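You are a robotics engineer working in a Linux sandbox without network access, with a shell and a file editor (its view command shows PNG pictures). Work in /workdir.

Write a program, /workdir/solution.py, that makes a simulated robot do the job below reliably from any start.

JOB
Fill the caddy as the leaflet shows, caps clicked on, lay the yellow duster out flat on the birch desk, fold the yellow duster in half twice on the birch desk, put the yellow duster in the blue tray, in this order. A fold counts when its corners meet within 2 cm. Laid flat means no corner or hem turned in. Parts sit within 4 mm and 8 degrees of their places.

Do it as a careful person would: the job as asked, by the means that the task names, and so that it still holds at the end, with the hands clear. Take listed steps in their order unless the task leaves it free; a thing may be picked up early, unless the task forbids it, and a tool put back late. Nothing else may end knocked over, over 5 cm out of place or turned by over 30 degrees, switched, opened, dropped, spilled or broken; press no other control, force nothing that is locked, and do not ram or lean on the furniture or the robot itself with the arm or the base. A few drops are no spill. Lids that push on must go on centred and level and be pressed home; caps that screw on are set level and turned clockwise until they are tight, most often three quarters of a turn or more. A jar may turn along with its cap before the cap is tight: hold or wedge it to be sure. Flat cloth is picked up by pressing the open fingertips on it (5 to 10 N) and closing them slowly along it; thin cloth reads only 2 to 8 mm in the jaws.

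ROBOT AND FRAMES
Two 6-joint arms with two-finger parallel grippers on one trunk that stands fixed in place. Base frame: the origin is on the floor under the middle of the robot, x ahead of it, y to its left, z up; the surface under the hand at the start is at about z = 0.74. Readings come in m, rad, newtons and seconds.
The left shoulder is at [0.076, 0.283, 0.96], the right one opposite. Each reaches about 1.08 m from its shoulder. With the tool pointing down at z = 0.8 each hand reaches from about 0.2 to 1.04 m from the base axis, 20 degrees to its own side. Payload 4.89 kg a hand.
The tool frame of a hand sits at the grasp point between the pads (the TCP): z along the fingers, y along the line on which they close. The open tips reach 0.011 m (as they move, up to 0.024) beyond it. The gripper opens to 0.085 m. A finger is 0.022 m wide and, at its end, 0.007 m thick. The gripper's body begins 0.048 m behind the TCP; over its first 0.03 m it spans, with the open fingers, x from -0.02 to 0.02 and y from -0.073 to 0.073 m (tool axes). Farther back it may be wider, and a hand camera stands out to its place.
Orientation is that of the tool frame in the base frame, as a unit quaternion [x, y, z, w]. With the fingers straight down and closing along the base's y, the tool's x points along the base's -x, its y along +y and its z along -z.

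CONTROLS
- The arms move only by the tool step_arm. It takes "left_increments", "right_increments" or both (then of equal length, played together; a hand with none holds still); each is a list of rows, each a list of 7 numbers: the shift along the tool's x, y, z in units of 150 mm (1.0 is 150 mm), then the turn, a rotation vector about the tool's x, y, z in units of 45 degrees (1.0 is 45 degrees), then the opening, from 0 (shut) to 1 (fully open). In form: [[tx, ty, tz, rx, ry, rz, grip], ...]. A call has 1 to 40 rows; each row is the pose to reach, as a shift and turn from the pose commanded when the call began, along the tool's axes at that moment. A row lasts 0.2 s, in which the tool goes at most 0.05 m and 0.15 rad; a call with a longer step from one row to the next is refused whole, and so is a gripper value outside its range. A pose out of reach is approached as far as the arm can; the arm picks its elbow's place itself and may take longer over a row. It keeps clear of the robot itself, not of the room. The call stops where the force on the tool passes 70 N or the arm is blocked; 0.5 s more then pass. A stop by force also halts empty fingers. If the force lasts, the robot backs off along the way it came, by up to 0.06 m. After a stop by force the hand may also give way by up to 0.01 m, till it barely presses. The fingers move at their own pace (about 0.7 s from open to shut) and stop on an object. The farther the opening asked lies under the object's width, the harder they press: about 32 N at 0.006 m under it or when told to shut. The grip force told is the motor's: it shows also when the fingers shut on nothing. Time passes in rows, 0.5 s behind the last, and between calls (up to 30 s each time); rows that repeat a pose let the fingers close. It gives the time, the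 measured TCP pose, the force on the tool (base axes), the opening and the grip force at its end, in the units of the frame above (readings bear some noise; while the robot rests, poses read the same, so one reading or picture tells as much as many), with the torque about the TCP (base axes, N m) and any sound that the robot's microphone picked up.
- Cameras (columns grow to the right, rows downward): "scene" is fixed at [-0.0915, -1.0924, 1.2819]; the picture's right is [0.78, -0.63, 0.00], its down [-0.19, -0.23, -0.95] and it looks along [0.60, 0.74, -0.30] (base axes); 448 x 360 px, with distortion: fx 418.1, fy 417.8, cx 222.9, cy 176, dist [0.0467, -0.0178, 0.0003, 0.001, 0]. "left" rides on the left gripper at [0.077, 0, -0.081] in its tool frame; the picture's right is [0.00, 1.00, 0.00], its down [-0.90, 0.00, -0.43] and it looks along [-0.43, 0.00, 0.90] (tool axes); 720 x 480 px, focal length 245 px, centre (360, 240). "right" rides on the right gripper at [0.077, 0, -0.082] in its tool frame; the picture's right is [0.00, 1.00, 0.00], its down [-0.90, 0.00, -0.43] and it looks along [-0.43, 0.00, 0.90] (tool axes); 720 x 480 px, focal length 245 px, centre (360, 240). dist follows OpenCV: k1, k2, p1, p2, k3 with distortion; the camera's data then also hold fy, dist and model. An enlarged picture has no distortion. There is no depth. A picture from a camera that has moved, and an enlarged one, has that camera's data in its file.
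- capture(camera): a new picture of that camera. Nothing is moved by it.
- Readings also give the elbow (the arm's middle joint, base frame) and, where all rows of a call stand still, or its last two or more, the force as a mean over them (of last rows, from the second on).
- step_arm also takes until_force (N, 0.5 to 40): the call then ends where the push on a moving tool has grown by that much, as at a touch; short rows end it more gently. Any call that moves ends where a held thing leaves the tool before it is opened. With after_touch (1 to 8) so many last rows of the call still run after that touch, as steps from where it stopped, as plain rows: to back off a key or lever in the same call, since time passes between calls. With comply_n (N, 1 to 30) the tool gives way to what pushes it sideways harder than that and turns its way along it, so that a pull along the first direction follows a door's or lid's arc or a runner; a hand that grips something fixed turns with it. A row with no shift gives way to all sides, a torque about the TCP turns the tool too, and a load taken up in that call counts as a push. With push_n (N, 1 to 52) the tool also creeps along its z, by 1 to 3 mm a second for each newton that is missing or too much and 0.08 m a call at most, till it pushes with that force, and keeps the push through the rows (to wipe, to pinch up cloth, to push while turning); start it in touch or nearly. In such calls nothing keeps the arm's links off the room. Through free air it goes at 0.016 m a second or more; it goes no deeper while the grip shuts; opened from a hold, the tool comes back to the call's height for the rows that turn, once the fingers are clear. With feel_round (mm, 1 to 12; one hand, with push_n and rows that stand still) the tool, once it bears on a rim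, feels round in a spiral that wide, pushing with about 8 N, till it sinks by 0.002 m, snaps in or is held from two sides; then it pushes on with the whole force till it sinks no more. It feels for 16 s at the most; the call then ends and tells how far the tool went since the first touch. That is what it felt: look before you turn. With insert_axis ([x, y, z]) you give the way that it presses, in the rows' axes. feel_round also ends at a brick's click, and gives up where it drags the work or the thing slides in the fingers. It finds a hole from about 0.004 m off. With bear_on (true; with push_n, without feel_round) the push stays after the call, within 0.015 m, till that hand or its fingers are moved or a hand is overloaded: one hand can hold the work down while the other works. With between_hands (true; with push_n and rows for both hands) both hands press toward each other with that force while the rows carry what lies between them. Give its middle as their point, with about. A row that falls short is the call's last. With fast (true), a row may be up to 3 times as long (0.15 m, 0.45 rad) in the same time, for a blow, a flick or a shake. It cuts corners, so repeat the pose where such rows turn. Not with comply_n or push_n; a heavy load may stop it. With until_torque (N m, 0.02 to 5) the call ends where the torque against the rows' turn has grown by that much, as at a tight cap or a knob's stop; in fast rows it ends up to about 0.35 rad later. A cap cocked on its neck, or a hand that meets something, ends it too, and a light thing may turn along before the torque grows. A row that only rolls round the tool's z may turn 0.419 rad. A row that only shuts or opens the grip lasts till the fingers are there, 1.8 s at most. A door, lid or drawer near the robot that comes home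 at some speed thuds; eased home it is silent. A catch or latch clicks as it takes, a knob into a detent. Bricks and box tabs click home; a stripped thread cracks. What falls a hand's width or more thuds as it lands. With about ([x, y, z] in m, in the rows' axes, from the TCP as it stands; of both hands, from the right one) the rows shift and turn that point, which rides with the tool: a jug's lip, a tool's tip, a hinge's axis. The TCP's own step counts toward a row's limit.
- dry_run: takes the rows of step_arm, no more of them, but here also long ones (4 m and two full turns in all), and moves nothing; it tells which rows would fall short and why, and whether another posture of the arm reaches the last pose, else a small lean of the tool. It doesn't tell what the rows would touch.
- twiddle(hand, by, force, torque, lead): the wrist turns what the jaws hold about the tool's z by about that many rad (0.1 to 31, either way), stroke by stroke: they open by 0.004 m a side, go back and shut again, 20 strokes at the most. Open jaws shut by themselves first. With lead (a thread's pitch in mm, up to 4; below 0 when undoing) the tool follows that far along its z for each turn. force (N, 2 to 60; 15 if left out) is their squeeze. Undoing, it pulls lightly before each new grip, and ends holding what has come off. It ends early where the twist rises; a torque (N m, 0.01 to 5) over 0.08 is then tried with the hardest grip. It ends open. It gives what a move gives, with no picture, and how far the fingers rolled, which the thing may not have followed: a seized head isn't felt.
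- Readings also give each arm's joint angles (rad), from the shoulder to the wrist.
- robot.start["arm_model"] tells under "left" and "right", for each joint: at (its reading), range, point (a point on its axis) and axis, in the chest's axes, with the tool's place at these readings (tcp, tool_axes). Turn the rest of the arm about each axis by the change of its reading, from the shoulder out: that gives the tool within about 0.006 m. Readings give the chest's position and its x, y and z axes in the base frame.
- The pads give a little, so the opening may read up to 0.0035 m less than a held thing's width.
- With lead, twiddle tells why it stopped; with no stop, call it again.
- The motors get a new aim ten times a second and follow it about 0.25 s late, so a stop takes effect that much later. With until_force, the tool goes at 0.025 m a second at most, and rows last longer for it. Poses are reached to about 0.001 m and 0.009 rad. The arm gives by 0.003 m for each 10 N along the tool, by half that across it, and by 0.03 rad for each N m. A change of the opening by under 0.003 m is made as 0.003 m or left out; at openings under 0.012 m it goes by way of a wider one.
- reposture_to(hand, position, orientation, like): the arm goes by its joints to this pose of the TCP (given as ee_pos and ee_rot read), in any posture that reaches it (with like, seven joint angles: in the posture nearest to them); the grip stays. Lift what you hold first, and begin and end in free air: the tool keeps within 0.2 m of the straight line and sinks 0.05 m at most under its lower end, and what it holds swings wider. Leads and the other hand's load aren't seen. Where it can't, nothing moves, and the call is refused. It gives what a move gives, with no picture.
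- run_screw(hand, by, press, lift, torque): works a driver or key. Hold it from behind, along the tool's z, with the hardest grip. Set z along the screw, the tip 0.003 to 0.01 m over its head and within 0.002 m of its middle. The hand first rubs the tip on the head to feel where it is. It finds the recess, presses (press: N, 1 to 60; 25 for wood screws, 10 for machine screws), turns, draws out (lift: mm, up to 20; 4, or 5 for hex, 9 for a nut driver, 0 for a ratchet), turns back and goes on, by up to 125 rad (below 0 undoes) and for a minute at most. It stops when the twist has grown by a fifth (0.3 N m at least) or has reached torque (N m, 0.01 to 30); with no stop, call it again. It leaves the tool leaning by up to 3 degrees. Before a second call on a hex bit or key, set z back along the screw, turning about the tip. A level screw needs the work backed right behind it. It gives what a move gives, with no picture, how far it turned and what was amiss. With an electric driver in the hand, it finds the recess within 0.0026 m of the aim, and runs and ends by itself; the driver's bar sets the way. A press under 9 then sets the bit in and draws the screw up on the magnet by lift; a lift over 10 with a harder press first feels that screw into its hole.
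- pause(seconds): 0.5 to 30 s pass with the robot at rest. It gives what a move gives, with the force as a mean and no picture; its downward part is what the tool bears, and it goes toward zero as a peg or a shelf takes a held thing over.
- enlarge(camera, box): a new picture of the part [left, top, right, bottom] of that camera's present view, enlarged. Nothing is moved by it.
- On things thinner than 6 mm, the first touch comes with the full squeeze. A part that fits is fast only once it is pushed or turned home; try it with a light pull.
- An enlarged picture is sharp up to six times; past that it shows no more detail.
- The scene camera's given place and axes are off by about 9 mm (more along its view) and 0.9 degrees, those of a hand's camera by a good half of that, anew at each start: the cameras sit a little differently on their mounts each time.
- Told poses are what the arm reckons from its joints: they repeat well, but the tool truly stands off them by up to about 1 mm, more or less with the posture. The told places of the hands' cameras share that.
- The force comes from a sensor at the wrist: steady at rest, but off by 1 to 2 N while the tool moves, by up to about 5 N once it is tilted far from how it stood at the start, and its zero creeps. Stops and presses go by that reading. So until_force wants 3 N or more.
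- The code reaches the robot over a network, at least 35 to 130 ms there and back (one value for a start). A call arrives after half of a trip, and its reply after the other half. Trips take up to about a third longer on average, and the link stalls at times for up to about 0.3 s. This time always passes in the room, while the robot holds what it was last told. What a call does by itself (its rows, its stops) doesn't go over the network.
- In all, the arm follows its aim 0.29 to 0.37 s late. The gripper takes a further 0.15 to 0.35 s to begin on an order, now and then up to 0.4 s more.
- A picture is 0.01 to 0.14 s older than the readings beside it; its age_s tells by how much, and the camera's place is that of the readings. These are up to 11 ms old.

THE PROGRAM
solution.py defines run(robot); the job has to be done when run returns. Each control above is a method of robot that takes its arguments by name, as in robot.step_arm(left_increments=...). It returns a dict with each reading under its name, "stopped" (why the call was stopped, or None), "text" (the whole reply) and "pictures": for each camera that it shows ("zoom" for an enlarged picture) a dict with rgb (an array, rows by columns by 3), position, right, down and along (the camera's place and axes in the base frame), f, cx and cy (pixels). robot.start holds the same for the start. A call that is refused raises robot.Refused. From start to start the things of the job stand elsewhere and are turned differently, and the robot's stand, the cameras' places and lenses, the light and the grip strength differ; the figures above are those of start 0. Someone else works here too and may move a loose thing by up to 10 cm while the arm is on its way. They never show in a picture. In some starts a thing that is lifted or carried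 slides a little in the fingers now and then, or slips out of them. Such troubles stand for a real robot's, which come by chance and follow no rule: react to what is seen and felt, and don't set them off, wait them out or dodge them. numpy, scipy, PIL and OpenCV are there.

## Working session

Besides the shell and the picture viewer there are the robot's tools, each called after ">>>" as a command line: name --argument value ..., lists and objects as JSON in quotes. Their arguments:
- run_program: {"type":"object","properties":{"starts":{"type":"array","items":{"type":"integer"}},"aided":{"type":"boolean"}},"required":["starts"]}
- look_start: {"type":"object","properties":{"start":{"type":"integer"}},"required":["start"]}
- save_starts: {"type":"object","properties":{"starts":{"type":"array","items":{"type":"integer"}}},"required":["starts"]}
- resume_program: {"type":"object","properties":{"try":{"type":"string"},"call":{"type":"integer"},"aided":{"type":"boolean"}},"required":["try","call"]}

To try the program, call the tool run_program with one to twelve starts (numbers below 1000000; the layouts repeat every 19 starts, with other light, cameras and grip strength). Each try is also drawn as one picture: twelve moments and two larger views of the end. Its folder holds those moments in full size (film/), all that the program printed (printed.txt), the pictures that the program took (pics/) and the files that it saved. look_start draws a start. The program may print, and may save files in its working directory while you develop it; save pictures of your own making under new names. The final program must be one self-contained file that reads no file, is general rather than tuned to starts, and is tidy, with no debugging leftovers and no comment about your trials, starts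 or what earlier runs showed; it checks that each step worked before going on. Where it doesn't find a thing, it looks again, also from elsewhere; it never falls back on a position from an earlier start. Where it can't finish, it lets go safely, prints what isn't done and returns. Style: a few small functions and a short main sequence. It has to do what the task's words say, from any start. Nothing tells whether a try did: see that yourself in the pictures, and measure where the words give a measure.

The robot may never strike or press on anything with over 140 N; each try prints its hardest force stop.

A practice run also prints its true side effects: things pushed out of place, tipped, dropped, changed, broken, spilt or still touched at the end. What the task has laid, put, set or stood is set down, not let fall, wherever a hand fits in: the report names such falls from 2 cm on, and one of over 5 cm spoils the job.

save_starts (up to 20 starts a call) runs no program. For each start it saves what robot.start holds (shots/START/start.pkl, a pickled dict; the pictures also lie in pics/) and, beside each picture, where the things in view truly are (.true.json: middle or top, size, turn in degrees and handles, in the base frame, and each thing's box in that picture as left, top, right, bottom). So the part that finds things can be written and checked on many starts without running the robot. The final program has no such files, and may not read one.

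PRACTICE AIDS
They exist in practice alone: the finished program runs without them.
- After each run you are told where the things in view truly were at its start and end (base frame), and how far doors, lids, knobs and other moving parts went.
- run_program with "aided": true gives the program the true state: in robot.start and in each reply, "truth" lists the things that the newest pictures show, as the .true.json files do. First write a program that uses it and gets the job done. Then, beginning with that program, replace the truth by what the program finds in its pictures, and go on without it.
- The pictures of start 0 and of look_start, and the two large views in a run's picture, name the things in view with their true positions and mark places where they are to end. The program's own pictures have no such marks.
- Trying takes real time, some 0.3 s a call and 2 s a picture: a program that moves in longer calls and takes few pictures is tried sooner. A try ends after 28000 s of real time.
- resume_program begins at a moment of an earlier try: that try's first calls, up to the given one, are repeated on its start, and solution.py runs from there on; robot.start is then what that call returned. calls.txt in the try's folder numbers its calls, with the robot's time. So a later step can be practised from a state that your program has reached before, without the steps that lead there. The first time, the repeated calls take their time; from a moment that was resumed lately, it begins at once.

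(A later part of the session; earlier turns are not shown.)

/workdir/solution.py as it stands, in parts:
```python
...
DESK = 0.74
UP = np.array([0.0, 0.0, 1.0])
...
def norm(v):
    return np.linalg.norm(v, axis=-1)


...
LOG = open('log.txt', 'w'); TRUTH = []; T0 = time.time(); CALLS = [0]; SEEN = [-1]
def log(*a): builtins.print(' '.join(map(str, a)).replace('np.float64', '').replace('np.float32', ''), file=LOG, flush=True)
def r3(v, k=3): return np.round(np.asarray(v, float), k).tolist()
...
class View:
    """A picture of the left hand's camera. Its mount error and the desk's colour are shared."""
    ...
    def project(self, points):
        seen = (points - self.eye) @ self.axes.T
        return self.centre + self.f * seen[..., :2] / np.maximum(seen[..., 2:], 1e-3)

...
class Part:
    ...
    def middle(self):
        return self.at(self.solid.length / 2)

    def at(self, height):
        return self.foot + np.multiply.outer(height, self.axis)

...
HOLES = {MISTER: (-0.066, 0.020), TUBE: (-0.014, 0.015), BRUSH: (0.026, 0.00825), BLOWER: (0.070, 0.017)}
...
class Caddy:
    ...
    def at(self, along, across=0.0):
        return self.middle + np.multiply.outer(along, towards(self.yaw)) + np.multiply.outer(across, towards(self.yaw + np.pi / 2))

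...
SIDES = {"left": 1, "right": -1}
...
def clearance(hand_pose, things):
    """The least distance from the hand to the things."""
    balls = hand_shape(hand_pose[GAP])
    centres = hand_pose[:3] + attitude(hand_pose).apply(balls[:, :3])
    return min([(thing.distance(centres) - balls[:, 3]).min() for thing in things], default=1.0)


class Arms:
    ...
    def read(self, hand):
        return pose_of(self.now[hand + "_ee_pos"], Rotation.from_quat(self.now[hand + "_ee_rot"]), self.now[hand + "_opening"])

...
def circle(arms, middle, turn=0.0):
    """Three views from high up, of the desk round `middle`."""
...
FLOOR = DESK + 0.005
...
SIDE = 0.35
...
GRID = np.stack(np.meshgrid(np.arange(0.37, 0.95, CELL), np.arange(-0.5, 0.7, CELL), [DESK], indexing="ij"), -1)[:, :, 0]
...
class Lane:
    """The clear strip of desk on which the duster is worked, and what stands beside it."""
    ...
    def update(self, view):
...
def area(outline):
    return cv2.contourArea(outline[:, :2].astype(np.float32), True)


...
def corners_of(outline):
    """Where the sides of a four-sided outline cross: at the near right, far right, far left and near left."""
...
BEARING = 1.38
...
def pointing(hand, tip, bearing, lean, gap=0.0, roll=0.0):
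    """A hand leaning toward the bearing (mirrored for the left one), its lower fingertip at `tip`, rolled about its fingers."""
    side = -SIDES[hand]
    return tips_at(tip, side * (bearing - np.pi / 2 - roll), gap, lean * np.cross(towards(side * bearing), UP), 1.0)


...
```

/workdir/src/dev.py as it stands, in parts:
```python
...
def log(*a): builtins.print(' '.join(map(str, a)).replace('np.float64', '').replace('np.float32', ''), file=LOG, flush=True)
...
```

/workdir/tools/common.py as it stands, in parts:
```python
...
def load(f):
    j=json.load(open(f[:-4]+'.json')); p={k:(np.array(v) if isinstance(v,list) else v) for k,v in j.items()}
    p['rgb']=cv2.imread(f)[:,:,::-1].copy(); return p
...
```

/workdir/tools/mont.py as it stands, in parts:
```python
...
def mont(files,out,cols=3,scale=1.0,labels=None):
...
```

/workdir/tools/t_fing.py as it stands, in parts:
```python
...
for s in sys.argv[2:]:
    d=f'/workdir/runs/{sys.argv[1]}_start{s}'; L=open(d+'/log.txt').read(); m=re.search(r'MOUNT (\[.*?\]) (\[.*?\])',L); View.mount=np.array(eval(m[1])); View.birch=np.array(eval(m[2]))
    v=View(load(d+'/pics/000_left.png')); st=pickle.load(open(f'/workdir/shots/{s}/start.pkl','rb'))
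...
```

View /workdir/view/m.png

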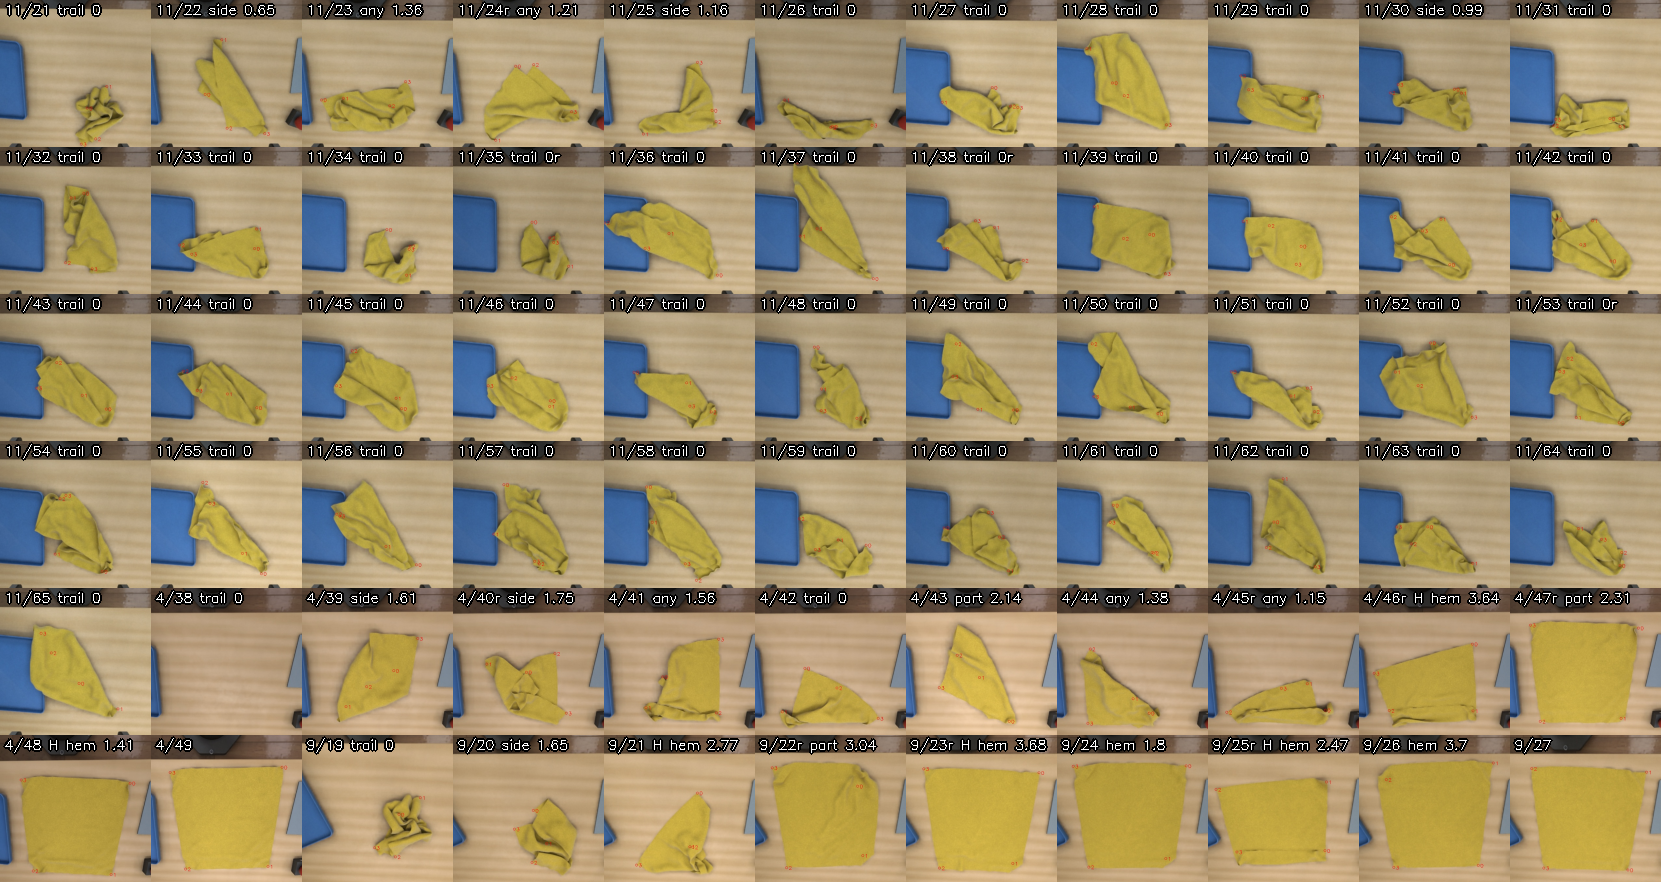

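```bash
cd /workdir; grep -E "^lane|MOUNT" runs/032_start11/log.txt | cut -c1-200 | head -14; for s in 0 1 2 3 4 6 7 8 9 10; do echo $s $(grep -E "^lane" runs/032_start$s/log.txt | awk '{print $3 $5}' | cut -c1-12 | sort | uniq -c | paste -sd' '); done; python - <<'EOF'
import pickle,numpy as np,sys,os
os.chdir('/tmp'); sys.path.insert(0,'/workdir')
import cv2
ims=[]
for k in (25,26,27,35):
    o,d,rgb,eye,axes,f,c=pickle.load(open(f'/workdir/runs/032_start11/o{k}.pkl','rb'))
    print(k,[rgb[y-5:y+5,x-5:x+5].reshape(-1,3).mean(0).round().tolist() for y,x in ((150,360),(130,200),(130,480),(420,180))])
    ims.append(rgb[:,:,::-1].copy())
sys.path.insert(0,'/workdir/tools'); from mont import mont
mont(ims,'/workdir/view/m.png',4,0.6)
EOF
```

```text
MOUNT [0.004650851686109497, 0.005422348007164749, -0.005843535120145294, 0.0019657894809082402, 0.003315835156664391, 9.58343097699239e-05] [188.6692352294922, 167.97154235839844, 130.95108032226562]
lane [0.606, 0.13, 0.74] 0.23 0.4005
lane [0.605, 0.13, 0.74] 0.23 0.4
lane [0.606, 0.13, 0.74] 0.23 0.4005
lane [0.606, 0.13, 0.74] 0.23 0.4005
lane [0.606, 0.13, 0.74] 0.23 0.4005
lane [0.604, -0.005, 0.74] 0.095 0.3995
lane [0.605, -0.005, 0.74] 0.095 0.4
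lane [0.606, -0.005, 0.74] 0.095 0.4005
lane [0.606, -0.005, 0.74] 0.095 0.401
lane [0.605, -0.005, 0.74] 0.095 0.4
lane [0.605, -0.005, 0.74] 0.095 0.4
lane [0.605, -0.005, 0.74] 0.095 0.4
lane [0.606, -0.005, 0.74] 0.095 0.4005
0 1 0.135,0.225 9 0.135,0.23
1 1 0.125,0.24 24 0.125,0.245
2 25 0.025,0.2350
3 10 0.085,0.225
4 3 0.08,0.23 26 0.085,0.23
6 23 0.03,0.23 3 0.035,0.23
7 1 -0.015,0.16 5 0.07,0.24 6 0.07,0.245 1 0.075,0.24
8 10 0.07,0.24
9 15 0.135,0.2350
10 6 -0.02,0.23 19 -0.02,0.2350
25 [[176.0, 155.0, 119.0], [178.0, 157.0, 120.0], [186.0, 167.0, 135.0], [183.0, 163.0, 127.0]]
26 [[160.0, 141.0, 107.0], [161.0, 142.0, 108.0], [168.0, 151.0, 121.0], [165.0, 146.0, 113.0]]
27 [[198.0, 177.0, 138.0], [177.0, 156.0, 118.0], [192.0, 172.0, 132.0], [176.0, 155.0, 116.0]]
35 [[169.0, 151.0, 117.0], [150.0, 132.0, 100.0], [161.0, 143.0, 110.0], [150.0, 132.0, 99.0]]
```

View /workdir/view/m.png

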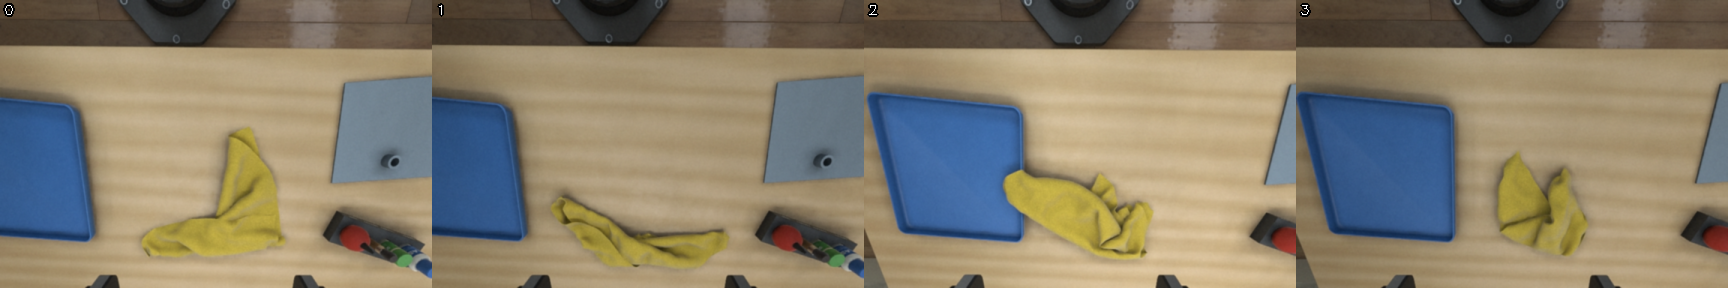

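```bash
cd /workdir; cat > /tmp/a.py <<'EOF'
import pickle,numpy as np,sys,os
os.chdir('/tmp'); sys.path.insert(0,'/workdir'); sys.path.insert(0,'/workdir/tools')
import cv2; from mont import mont
from solution import *
class V(View):
    def __init__(s,rgb,eye,axes,f,c): s.rgb=rgb.astype(np.float32); s.told_eye=eye; s.told_axes=axes; s.f=f; s.centre=c; s.masks={}
View.birch=np.array([188.7,168,131])
o,d,*v=pickle.load(open('/workdir/runs/032_start11/o26.pkl','rb')); L=Lane([]); L.update(V(*v))
lab,n=ndimage.label(L.blocked)
for k in range(1,n+1): P=GRID[lab==k]; print(len(P),r3(P.min(0)[:2]),r3(P.max(0)[:2]))
ims=[];labs=[]
for s,k in ((1,23),(1,25),(1,27),(1,31),(1,36),(10,31),(10,33),(10,36),(0,23),(9,27)):
    o,d,*v=pickle.load(open(f'/workdir/runs/032_start{s}/o{k}.pkl','rb')); v=V(*v)
    C=np.array(d['own_corners']); print(s,k,d['lies_open'],d['top_z'],((C[:,2]-DESK)*1e3).round(),(norm(C-np.roll(C,1,0))*1e3).round())
    for i,c in enumerate(C):
        u=v.project(c); im=cv2.getRectSubPix(v.rgb[:,:,::-1].astype(np.uint8).copy(),(90,90),tuple(map(float,u))); im=cv2.resize(im,None,fx=2,fy=2,interpolation=cv2.INTER_CUBIC); cv2.circle(im,(90,90),3,(0,0,255),1); ims.append(im); labs.append(f'{s}/{k} c{i} z{round((c[2]-DESK)*1e3)}')
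mont(ims,'/workdir/view/m.png',8,1,labs)
EOF
python /tmp/a.py; grep -c "left the tool" runs/032_start*/log.txt | paste -sd' '; grep -h STOP runs/032_start*/log.txt | sed 's/.*STOP//' | sed -E 's/[0-9.]+/N/g' | sort | uniq -c
```

```text
804 [0.37, -0.185] [0.4, 0.47]
1086 [0.44, 0.36] [0.615, 0.55]
1762 [0.46, -0.31] [0.745, -0.1]
761 [0.675, 0.375] [0.835, 0.635]
1 [0.715, 0.095] [0.715, 0.095]
2 [0.72, 0.1] [0.72, 0.105]
46 [0.835, -0.145] [0.855, -0.095]
36 [0.84, 0.325] [0.855, 0.375]
1 23 0.96 0.755 [1. 4. 7. 1.] [301. 335. 354. 321.]
1 25 0.97 0.752 [1. 2. 1. 1.] [317. 344. 352. 321.]
1 27 0.8 0.76 [11.  4.  3. 20.] [331. 231. 328. 197.]
1 31 0.86 0.769 [29.  1.  1.  1.] [320. 269. 354. 332.]
1 36 0.95 0.761 [ 3. 15.  5. 21.] [324. 333. 350. 338.]
10 31 0.98 0.754 [1. 1. 7. 1.] [317. 354. 346. 341.]
10 33 0.98 0.751 [1. 1. 4. 1.] [319. 347. 349. 332.]
10 36 0.96 0.76 [ 5. 13.  6. 20.] [325. 347. 326. 325.]
0 23 0.97 0.753 [2. 1. 6. 1.] [351. 342. 327. 347.]
9 27 0.98 0.752 [1. 6. 1. 1.] [349. 344. 347. 345.]
runs/032_start0/log.txt:0 runs/032_start1/log.txt:0 runs/032_start10/log.txt:4 runs/032_start11/log.txt:1 runs/032_start2/log.txt:0 runs/032_start3/log.txt:0 runs/032_start4/log.txt:1 runs/032_start5/log.txt:1 runs/032_start6/log.txt:1 runs/032_start7/log.txt:0 runs/032_start8/log.txt:0 runs/032_start9/log.txt:0
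     90  stopped in row N (left hand): the force on the tool changed by as muc
    218  stopped in row N (left hand): the force on the tool changed by as much
      4  stopped in row N (left hand): the held thing left the tool; the comman
    135  stopped in row N (right hand): the force on the tool changed by as muc
      2  stopped in row N (right hand): the held thing left the tool; the comm
      2  stopped in row N (right hand): the held thing left the tool; the comma
```

View /workdir/view/m.png

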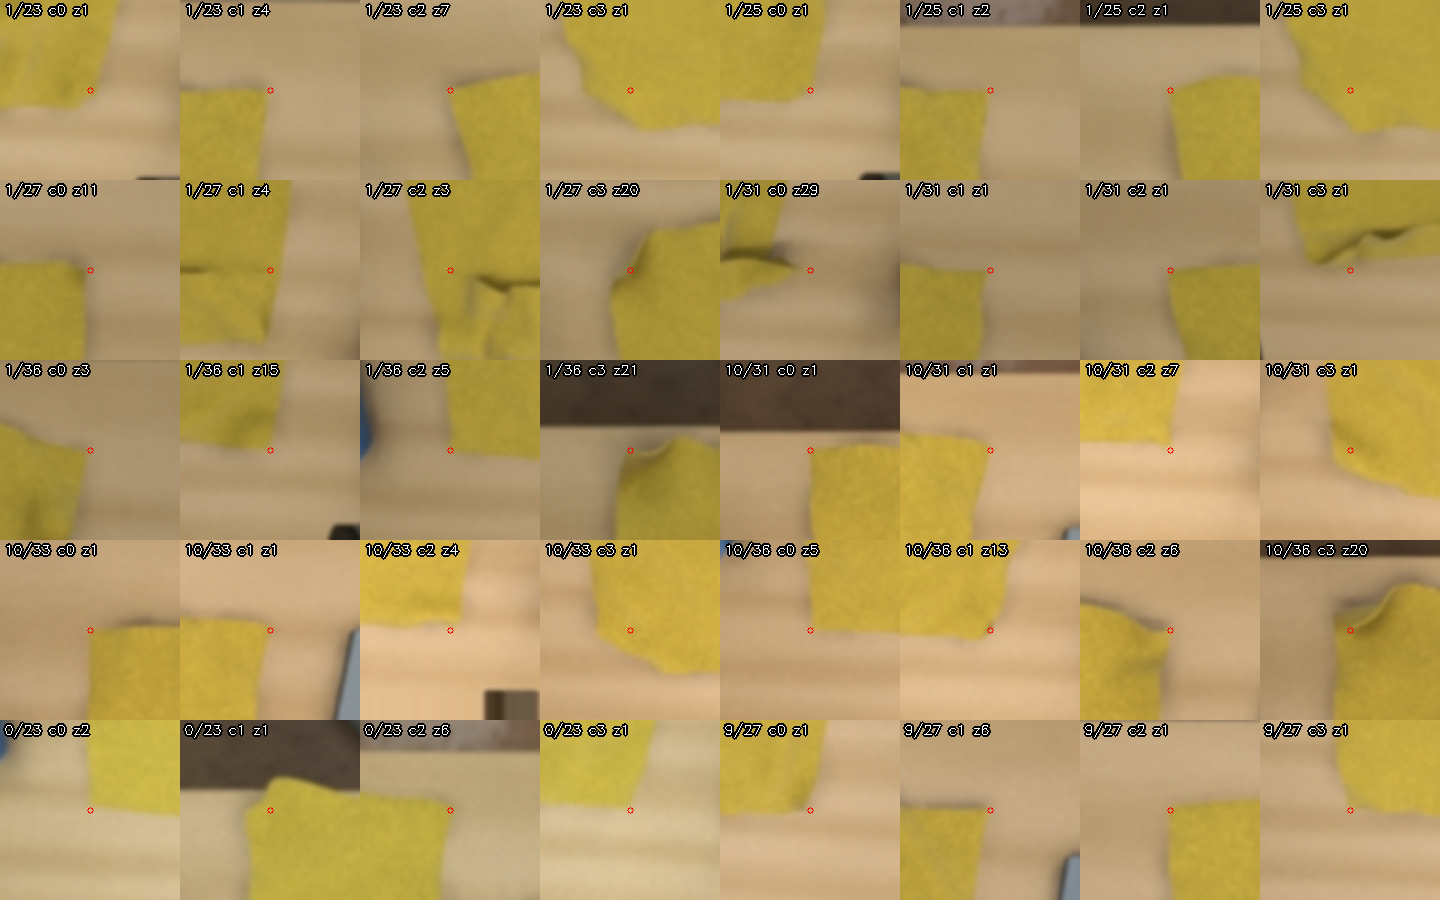

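```bash
cd /workdir; cat > tools/pin.py <<'EOF'
import sys,re,ast,numpy as np
run=sys.argv[1]
for s in sys.argv[2:]:
    out=[]
    for l in open(f'/workdir/runs/{run}_start{s}/log.txt'):
        if l.startswith('LOOK') and '[[' in l:
            C=np.array(ast.literal_eval(l[l.index('[['):].strip()[:-1])); k=l.split()[1]; lo=float(l.split('(')[1].split(',')[0]); ops=[]
        if l.startswith('PINCH'): ops.append('/'.join(str(round(float(v)*1e3)) for v in re.findall(r"', ([0-9.]+),",l)))
        if l.startswith('  pair'):
            P=[np.array(ast.literal_eval(x)) for x in re.findall(r'\[[^]]*\]',l)]; g=[]
            for p in P:
                d=np.linalg.norm(C[:,:2]-p,axis=1); g.append('+'.join(f'c{i}:{round(d[i]*1e3)}' for i in range(4) if d[i]<0.06) or '-')
            sides=(np.linalg.norm(C-np.roll(C,-1,0),axis=1)*1e3).round().astype(int).tolist()
            out.append(f"{k} {l.split()[2]} {' '.join(g)} {','.join(ops)}"+(f" {sides}".replace(', ',',') if lo>0.93 else ''))
        if l.startswith('GAPS before'): out.append('FLAT '+l[12:35])
    print('==',s,' | '.join(out))
EOF
python tools/pin.py 032 0 1 2 3 4 6 7 8 9 10
```

```text
== 0 20 trail c2:52+c3:42  | 21 any c0:38 c3:54 3/2 | 22 part c2:35 c1:29 1/2,3 | FLAT [342, 326, 347, 350, 48
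== 1 18 trail c0:34  | 19 any c2:36 - 5/2 | 20 part c1:36+c3:46 - 2/3 | 21 part c1:35 c2:39 2/2 | 22 part c0:37 c3:28 0/2,2 | 23 hem c1:35 c2:33 2/2 [335,354,321,301] | 24 hem c2:36 c1:35 2/1,2 [344,355,330,316] | 25 hem c1:35 c2:35 2/1,2 [344,352,321,317] | 26 hem c1:35 c2:35 2/1,8 [347,346,321,325] | 27 hem c1:33 c2:44 3/2 | 28 part c2:49 c1:34 4/2 | 29 part c0:33 c3:33 2/2 | 30 part c0:29 c3:25 4/4 | 31 trail c0:29  | 32 any c2:35 c0:44 4/1,2 | 33 side c2:37 c1:49+c3:44 2/2 | 34 part c2:26 - 4/2 | 35 part c0:34 c3:32 0/2,2 | FLAT [332, 349, 337, 324, 48
== 2 19 trail c0:25  | 20 any c2:43 c3:36 2/2 | 21 side c0:33 c1:25 0/3,2 | 22 part c1:26+c3:35 - 4/3 | 23 trail c2:30  | 24 part c1:30+c3:33 c2:39 5/2 | 25 hem c1:26+c3:35 c2:33 1/3,2 | 26 hem c1:27+c3:35 c2:35 2/3 | 27 part c1:27+c3:35 c2:38 3/3 | 28 trail c2:30  | 29 any c2:29 c1:25+c3:43 2/2,8 | 30 part c1:33 c0:37 2/2 | 31 hem c2:35 c3:36 0/3,8 | 32 part c0:23 - 2/3 | 33 hem c0:19 c1:34 2/3 [292,347,348,341] | 34 hem c2:34 c3:21 2/2 | 35 hem c1:36 c0:31 2/2 | FLAT [338, 343, 346, 351, 50
== 3 19 trail c1:27  | 20 hem c0:22 c1:33 2/2 | 21 hem c2:35 c3:37 2/2 [289,355,352,347] | FLAT [353, 355, 350, 354, 49
== 4 18 trail c0:30  | 19 any c2:33 - 4/2 | 20 any c3:34 c2:27 3/5 | 21 hem c0:34 c1:33 0/2,2 | FLAT [346, 348, 340, 326, 48 | 38 trail -  | 39 side c3:29 - 3/2 | 40 side c2:33 c1:31 0/2,3 | 41 any c3:33 c1:24 2/4 | 42 trail c0:31  | 43 part c3:35 - 4/3 | 44 any c2:36 c0:34 5/4 | 45 any c2:37 c1:22 2/2,3 | 46 hem c0:34 c3:35 0/3,5 | 47 part c2:37 c1:30 2/0,3 [320,336,339,333] | 48 hem c0:31 c3:35 3/3 [341,331,331,344] | FLAT [345, 341, 336, 344, 48
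== 6 21 trail c2:53+c3:28  | 22 side c1:34 c0:8 2/2 | 23 any c3:34 c1:37 2/2 | 24 part c0:35+c2:39 - 2/1,2 | 25 part c3:34 c2:29 2/2 | 26 hem c1:34 c0:36 2/2 | 27 hem c2:32 c3:33 0/2,3 [325,352,346,298] | FLAT [349, 350, 353, 347, 49 | 34 trail -  | 35 part c0:18+c3:35 - 2/2 | 36 part - c1:19 2/1,4 | 37 trail c1:19  | 38 side c0:35+c3:33 - 2/2 | 39 part c0:46+c3:38 c2:34 4/3 | 40 hem c0:37 c1:29 3/0,2 | 41 hem c2:35 c3:36 1/2,2 [309,336,352,322] | FLAT [340, 343, 344, 342, 48
== 7 18 trail c0:23+c1:38  | 19 side c0:34 - 2/3 | 20 part c2:37 - 7/2 | 21 part c3:33 - 2/2 | 22 hem c2:40 c1:22 2/3 | 23 hem c0:35 c3:37 2/1,3 | FLAT [341, 356, 353, 346, 49
== 8 19 trail c0:56+c1:28  | 20 part c3:36 - 2/2 | 21 hem c2:35 c3:35 2/3 | FLAT [351, 353, 347, 352, 49
== 9 19 trail -  | 20 side c3:36 - 4/2 | 21 hem c3:37 - 2/2 | 22 part c2:33 c1:27 2/0,2 | 23 hem c3:35 c0:34 0/2,2 [314,302,343,349] | 24 hem c3:35 c0:34 2/3 [307,313,342,337] | 25 hem c2:34 c1:28 2/0,2 | 26 hem c3:31 c0:36 2/3 [344,325,308,344] | FLAT [344, 347, 345, 349, 49
== 10 18 trail c1:30  | 19 side c3:35 - 3/2 | 20 part c3:45 - 4/4 | 21 side c2:35 c0:49+c1:56 4/0,2 | 22 trail c3:30  | 23 any c0:13+c1:12 c3:13 2/4 | 24 part c2:13 - 0/2,5 | 25 part c3:12 - 2/5 | 26 part c2:34 c1:13 0/2,3 | 27 any c0:38 c3:21 4/2 | 28 trail -  | 29 any - - 5/2 | 30 part c1:34 - 2/2 | 31 hem c1:34 c0:35 2/0,2 [354,346,341,317] | 32 hem c2:33 c3:30 2/2 [323,350,345,282] | 33 hem c0:35 c1:34 2/2 [347,349,332,319] | 34 hem c1:8 c0:27 4/2 | 35 part c2:34 c3:33 1/2,2 | FLAT [347, 325, 325, 325, 48
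```

```bash
cd /workdir; cat > /tmp/b.py <<'EOF'
import pickle,numpy as np,sys,os,glob,ast,re
os.chdir('/tmp'); sys.path.insert(0,'/workdir')
from solution import *
class V(View):
    def __init__(s,rgb,eye,axes,f,c): s.rgb=rgb.astype(np.float32); s.told_eye=eye; s.told_axes=axes; s.f=f; s.centre=c; s.masks={}
def arch(hand, tip, part, lean_end):
    tip = tip + part * np.array([0.32,0,0.014]) + 0.12 * abs(np.sin(np.pi * part)) ** 0.8 * UP
    return pointing(hand, tip, BEARING + 0.25 * part, 1.05 + (lean_end-1.05) * min(1,1.3*part), 0.0, 2.6 * min(1, 1.15 * part))
for s in (0,1,2,3,4,6,7,8,9,10,11):
    L=open(f'/workdir/runs/032_start{s}/log.txt').read()
    m=re.search(r'MOUNT (\[.*?\]) (\[.*?\])',L); View.birch=np.array(ast.literal_eval(m[2]))
    m=re.search(r'FILLED \S+ \S+ (\[.*?\]) (\S+)',L); caddy=Caddy(np.array(ast.literal_eval(m[1])),float(m[2]))
    things=[caddy]+[Part(q, np.r_[caddy.at(HOLES[q][0])[:2], FLOOR], UP) for q in HOLES]
    fs=sorted(glob.glob(f'/workdir/runs/032_start{s}/o*.pkl'),key=lambda f:int(f.split('/o')[-1][:-4]))
    lane=Lane(things)
    for f in fs[1:3]: lane.update(V(*pickle.load(open(f,'rb'))[2:]))
    out=[]
    for le in (0.85,0.6,0.4,0.2):
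        def room(y): return min(clearance(arch(h,np.array([lane.edge-0.014,y+sd*0.149,DESK]),p,le),[lane,*things]) for h,sd in SIDES.items() for p in (0.6,0.7,0.85,1.0))
        ys=lane.middle[1]+np.arange(-0.06,0.02,0.01); y=max(ys,key=room)
        out.append((le,round(y-lane.middle[1],2),round(room(y),3),round(room(lane.middle[1]),3)))
    print(s,r3(lane.middle[:2]),str(out).replace('np.float64','').replace('(-','-').replace('(0','0'))
EOF
python /tmp/b.py
```

```text
0 [0.604, 0.135] [0.85, -0.03), -0.003), -0.011)), 0.6, -0.02), 0.017), 0.006)), 0.4, -0.01), 0.03), 0.021)), 0.2, -0.01), 0.047), 0.038))]
1 [0.656, 0.125] [0.85, -0.06), -0.009), -0.009)), 0.6, -0.03), 0.014), 0.013)), 0.4, -0.01), 0.032), 0.026)), 0.2, -0.01), 0.05), 0.043))]
2 [0.604, 0.025] [0.85, -0.05), -0.009), -0.032)), 0.6, -0.03), 0.022), 0.003)), 0.4, -0.03), 0.042), 0.021)), 0.2, -0.03), 0.061), 0.037))]
3 [0.605, 0.085] [0.85, -0.06), -0.009), -0.009)), 0.6, 0.01), 0.015), 0.014)), 0.4, 0.01), 0.034), 0.032)), 0.2, 0.01), 0.051), 0.048))]
4 [0.606, 0.085] [0.85, 0.01), -0.0), -0.002)), 0.6, 0.0), 0.022), 0.022)), 0.4, 0.0), 0.042), 0.042)), 0.2, 0.0), 0.06), 0.06))]
6 [0.605, 0.03] [0.85, 0.01), 0.031), 0.027)), 0.6, 0.01), 0.044), 0.04)), 0.4, 0.01), 0.058), 0.053)), 0.2, 0.01), 0.07), 0.063))]
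7 [0.655, 0.07] [0.85, 0.0), 0.006), 0.006)), 0.6, 0.01), 0.035), 0.028)), 0.4, 0.01), 0.055), 0.048)), 0.2, 0.01), 0.076), 0.069))]
8 [0.604, 0.07] [0.85, -0.06), -0.009), -0.026)), 0.6, -0.01), 0.015), 0.006)), 0.4, -0.02), 0.031), 0.021)), 0.2, -0.01), 0.048), 0.038))]
9 [0.605, 0.135] [0.85, -0.03), 0.029), 0.008)), 0.6, 0.0), 0.055), 0.055)), 0.4, 0.01), 0.07), 0.066)), 0.2, 0.01), 0.085), 0.078))]
10 [0.655, -0.02] [0.85, -0.02), 0.01), -0.0)), 0.6, -0.02), 0.024), 0.014)), 0.4, -0.02), 0.036), 0.026)), 0.2, -0.01), 0.05), 0.042))]
11 [0.606, 0.13] [0.85, -0.06), -0.009), -0.031)), 0.6, -0.02), 0.015), 0.002)), 0.4, -0.02), 0.033), 0.021)), 0.2, -0.02), 0.049), 0.037))]
```

```bash
cd /workdir; grep -h LINE runs/032_start*/log.txt | paste -sd' '; cat > tools/flatstat.py <<'EOF'
import pickle,numpy as np,sys,os,glob,ast,re
os.chdir('/tmp'); sys.path.insert(0,'/workdir')
from solution import *
rows=[]
for run in sys.argv[1:]:
  for f in glob.glob(f'/workdir/runs/{run}_start*/o*.pkl'):
    o,d,*v=pickle.load(open(f,'rb'))
    if not d or area(o)<0.9*SIDE**2: continue
    c=corners_of(o); C=np.array(d['own_corners']); sides=norm(np.roll(c,-1,0)-c)
    missing=norm((o[:,None]-c)[...,:2]).min(0)
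    terr=norm((c[:,None]-C)[...,:2]).min(1)
    dev=np.array([cv2.pointPolygonTest(c[:,:2].astype(np.float32)*1000,tuple(map(float,p[:2]*1000)),True) for p in o])
    near=norm((o[:,None]-c)[...,:2]).min(1)<0.05
    rows.append((round(terr.max()*1e3),f.split('/')[-2][:3]+'/'+f.split('start')[1][:-4],d['lies_open'],round((d['top_z']-DESK)*1e3),round((C[:,2].max()-DESK)*1e3),round(1e3*norm(C-np.roll(C,1,0)).min()),'| miss',round(missing.max()*1e3,1),'dev',round(dev.max()),round(dev.min()),'c',round(dev[near].max()),round(dev[near].min()),'side',round(sides.min()*1e3),round(sides.max()*1e3),round(area(o)/SIDE**2,3)))
for r in sorted(rows):
    if r[7]<16: print(*r)
EOF
python tools/flatstat.py 032 020
```

```text
LINE 0.115 0.027 LINE 0.105 0.029 LINE -0.04 0.037 LINE -0.015 0.034 LINE 0.065 0.011 LINE 0.065 0.041 LINE 0.06 0.035 LINE 0.01 0.043 LINE 0.01 0.043 LINE 0.05 0.053 LINE 0.05 0.025 LINE 0.115 0.052
3 020/14/o5 0.99 7 4 350 | miss 5.9 dev 4 -2 c 4 -2 side 351 356 1.02
5 032/6/o28 0.99 11 3 347 | miss 6.7 dev 6 -3 c 6 -2 side 351 354 1.013
6 020/1/o8 0.98 12 5 345 | miss 5.9 dev 5 -2 c 5 -2 side 348 354 1.005
6 020/4/o8 0.99 11 6 347 | miss 5.1 dev 4 -3 c 4 -3 side 348 355 1.008
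6 020/6/o7 1.0 9 3 347 | miss 8.3 dev 6 -2 c 6 -2 side 351 354 1.011
7 020/18/o7 0.98 9 6 347 | miss 6.9 dev 4 -4 c 4 -4 side 351 355 1.013
7 020/9/o3 0.99 11 7 346 | miss 6.3 dev 8 -4 c 5 -4 side 345 356 1.007
8 020/15/o6 0.96 12 7 339 | miss 9.6 dev 7 -3 c 7 -3 side 343 354 0.99
8 032/3/o22 1.0 7 4 350 | miss 3.8 dev 2 -3 c 2 -2 side 353 355 1.021
8 032/4/o49 0.98 10 9 336 | miss 9.2 dev 7 -2 c 7 -1 side 350 353 1.0
8 032/7/o24 1.0 9 3 341 | miss 9.0 dev 6 -4 c 6 -1 side 351 358 1.016
8 032/9/o27 0.98 12 6 344 | miss 9.2 dev 7 -3 c 7 -2 side 350 354 1.006
9 020/2/o13 0.99 12 1 338 | miss 10.1 dev 8 -2 c 8 -2 side 350 355 1.013
10 020/3/o4 0.97 14 5 330 | miss 10.7 dev 8 -6 c 8 -6 side 341 360 0.992
10 032/8/o22 0.99 10 6 347 | miss 5.5 dev 4 -4 c 4 -4 side 351 353 1.011
11 032/2/o36 0.95 13 5 338 | miss 10.0 dev 6 -9 c 6 -9 side 341 357 0.982
12 032/4/o48 0.96 19 10 331 | miss 15.9 dev 14 -3 c 14 -3 side 344 355 0.987
12 032/6/o42 0.98 15 15 340 | miss 9.4 dev 6 -5 c 6 -5 side 347 353 1.001
15 020/1/o7 0.97 18 2 320 | miss 12.1 dev 9 -6 c 9 -6 side 343 357 0.984
15 032/0/o23 0.97 13 6 327 | miss 9.3 dev 6 -6 c 6 -6 side 345 352 0.992
16 032/1/o36 0.95 21 21 324 | miss 9.9 dev 7 -5 c 7 -5 side 339 356 0.973
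17 020/4/o7 0.92 20 10 329 | miss 7.8 dev 14 -12 c 6 -12 side 334 343 0.936
18 020/18/o5 0.98 15 9 316 | miss 6.3 dev 4 -3 c 4 -3 side 337 360 0.997
20 020/7/o6 0.98 14 5 321 | miss 8.5 dev 8 -3 c 8 -3 side 342 355 0.988
20 032/4/o22 0.99 17 17 326 | miss 11.1 dev 9 -3 c 9 -3 side 349 354 1.008
23 032/2/o32 0.89 17 4 290 | miss 7.8 dev 7 -7 c 7 -6 side 315 345 0.911
24 032/10/o36 0.96 20 20 325 | miss 11.5 dev 9 -4 c 9 -4 side 342 356 0.987
28 032/2/o35 0.91 20 11 297 | miss 4.3 dev 6 -15 c 5 -15 side 315 355 0.93
29 032/2/o33 0.95 17 2 292 | miss 15.3 dev 11 -6 c 11 -2 side 323 361 0.973
30 020/18/o4 0.89 20 1 307 | miss 12.2 dev 9 -11 c 9 -11 side 305 352 0.911
33 020/7/o5 0.92 28 4 309 | miss 10.3 dev 10 -25 c 8 -25 side 322 358 0.938
34 020/14/o4 0.91 24 4 257 | miss 10.5 dev 7 -7 c 7 -7 side 288 363 0.934
35 032/6/o40 0.89 24 14 279 | miss 10.6 dev 8 -20 c 8 -20 side 317 361 0.913
36 032/3/o21 0.96 17 2 289 | miss 12.0 dev 9 -6 c 9 -1 side 325 361 0.982
37 032/2/o31 0.91 19 3 276 | miss 15.9 dev 10 -5 c 10 -3 side 307 357 0.941
51 020/7/o3 0.89 29 3 289 | miss 12.3 dev 11 -28 c 9 -28 side 306 357 0.909
52 020/6/o6 0.9 23 3 224 | miss 13.9 dev 9 -7 c 9 -7 side 272 366 0.915
55 020/7/o4 0.89 26 3 287 | miss 11.6 dev 12 -26 c 8 -24 side 302 354 0.903
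```

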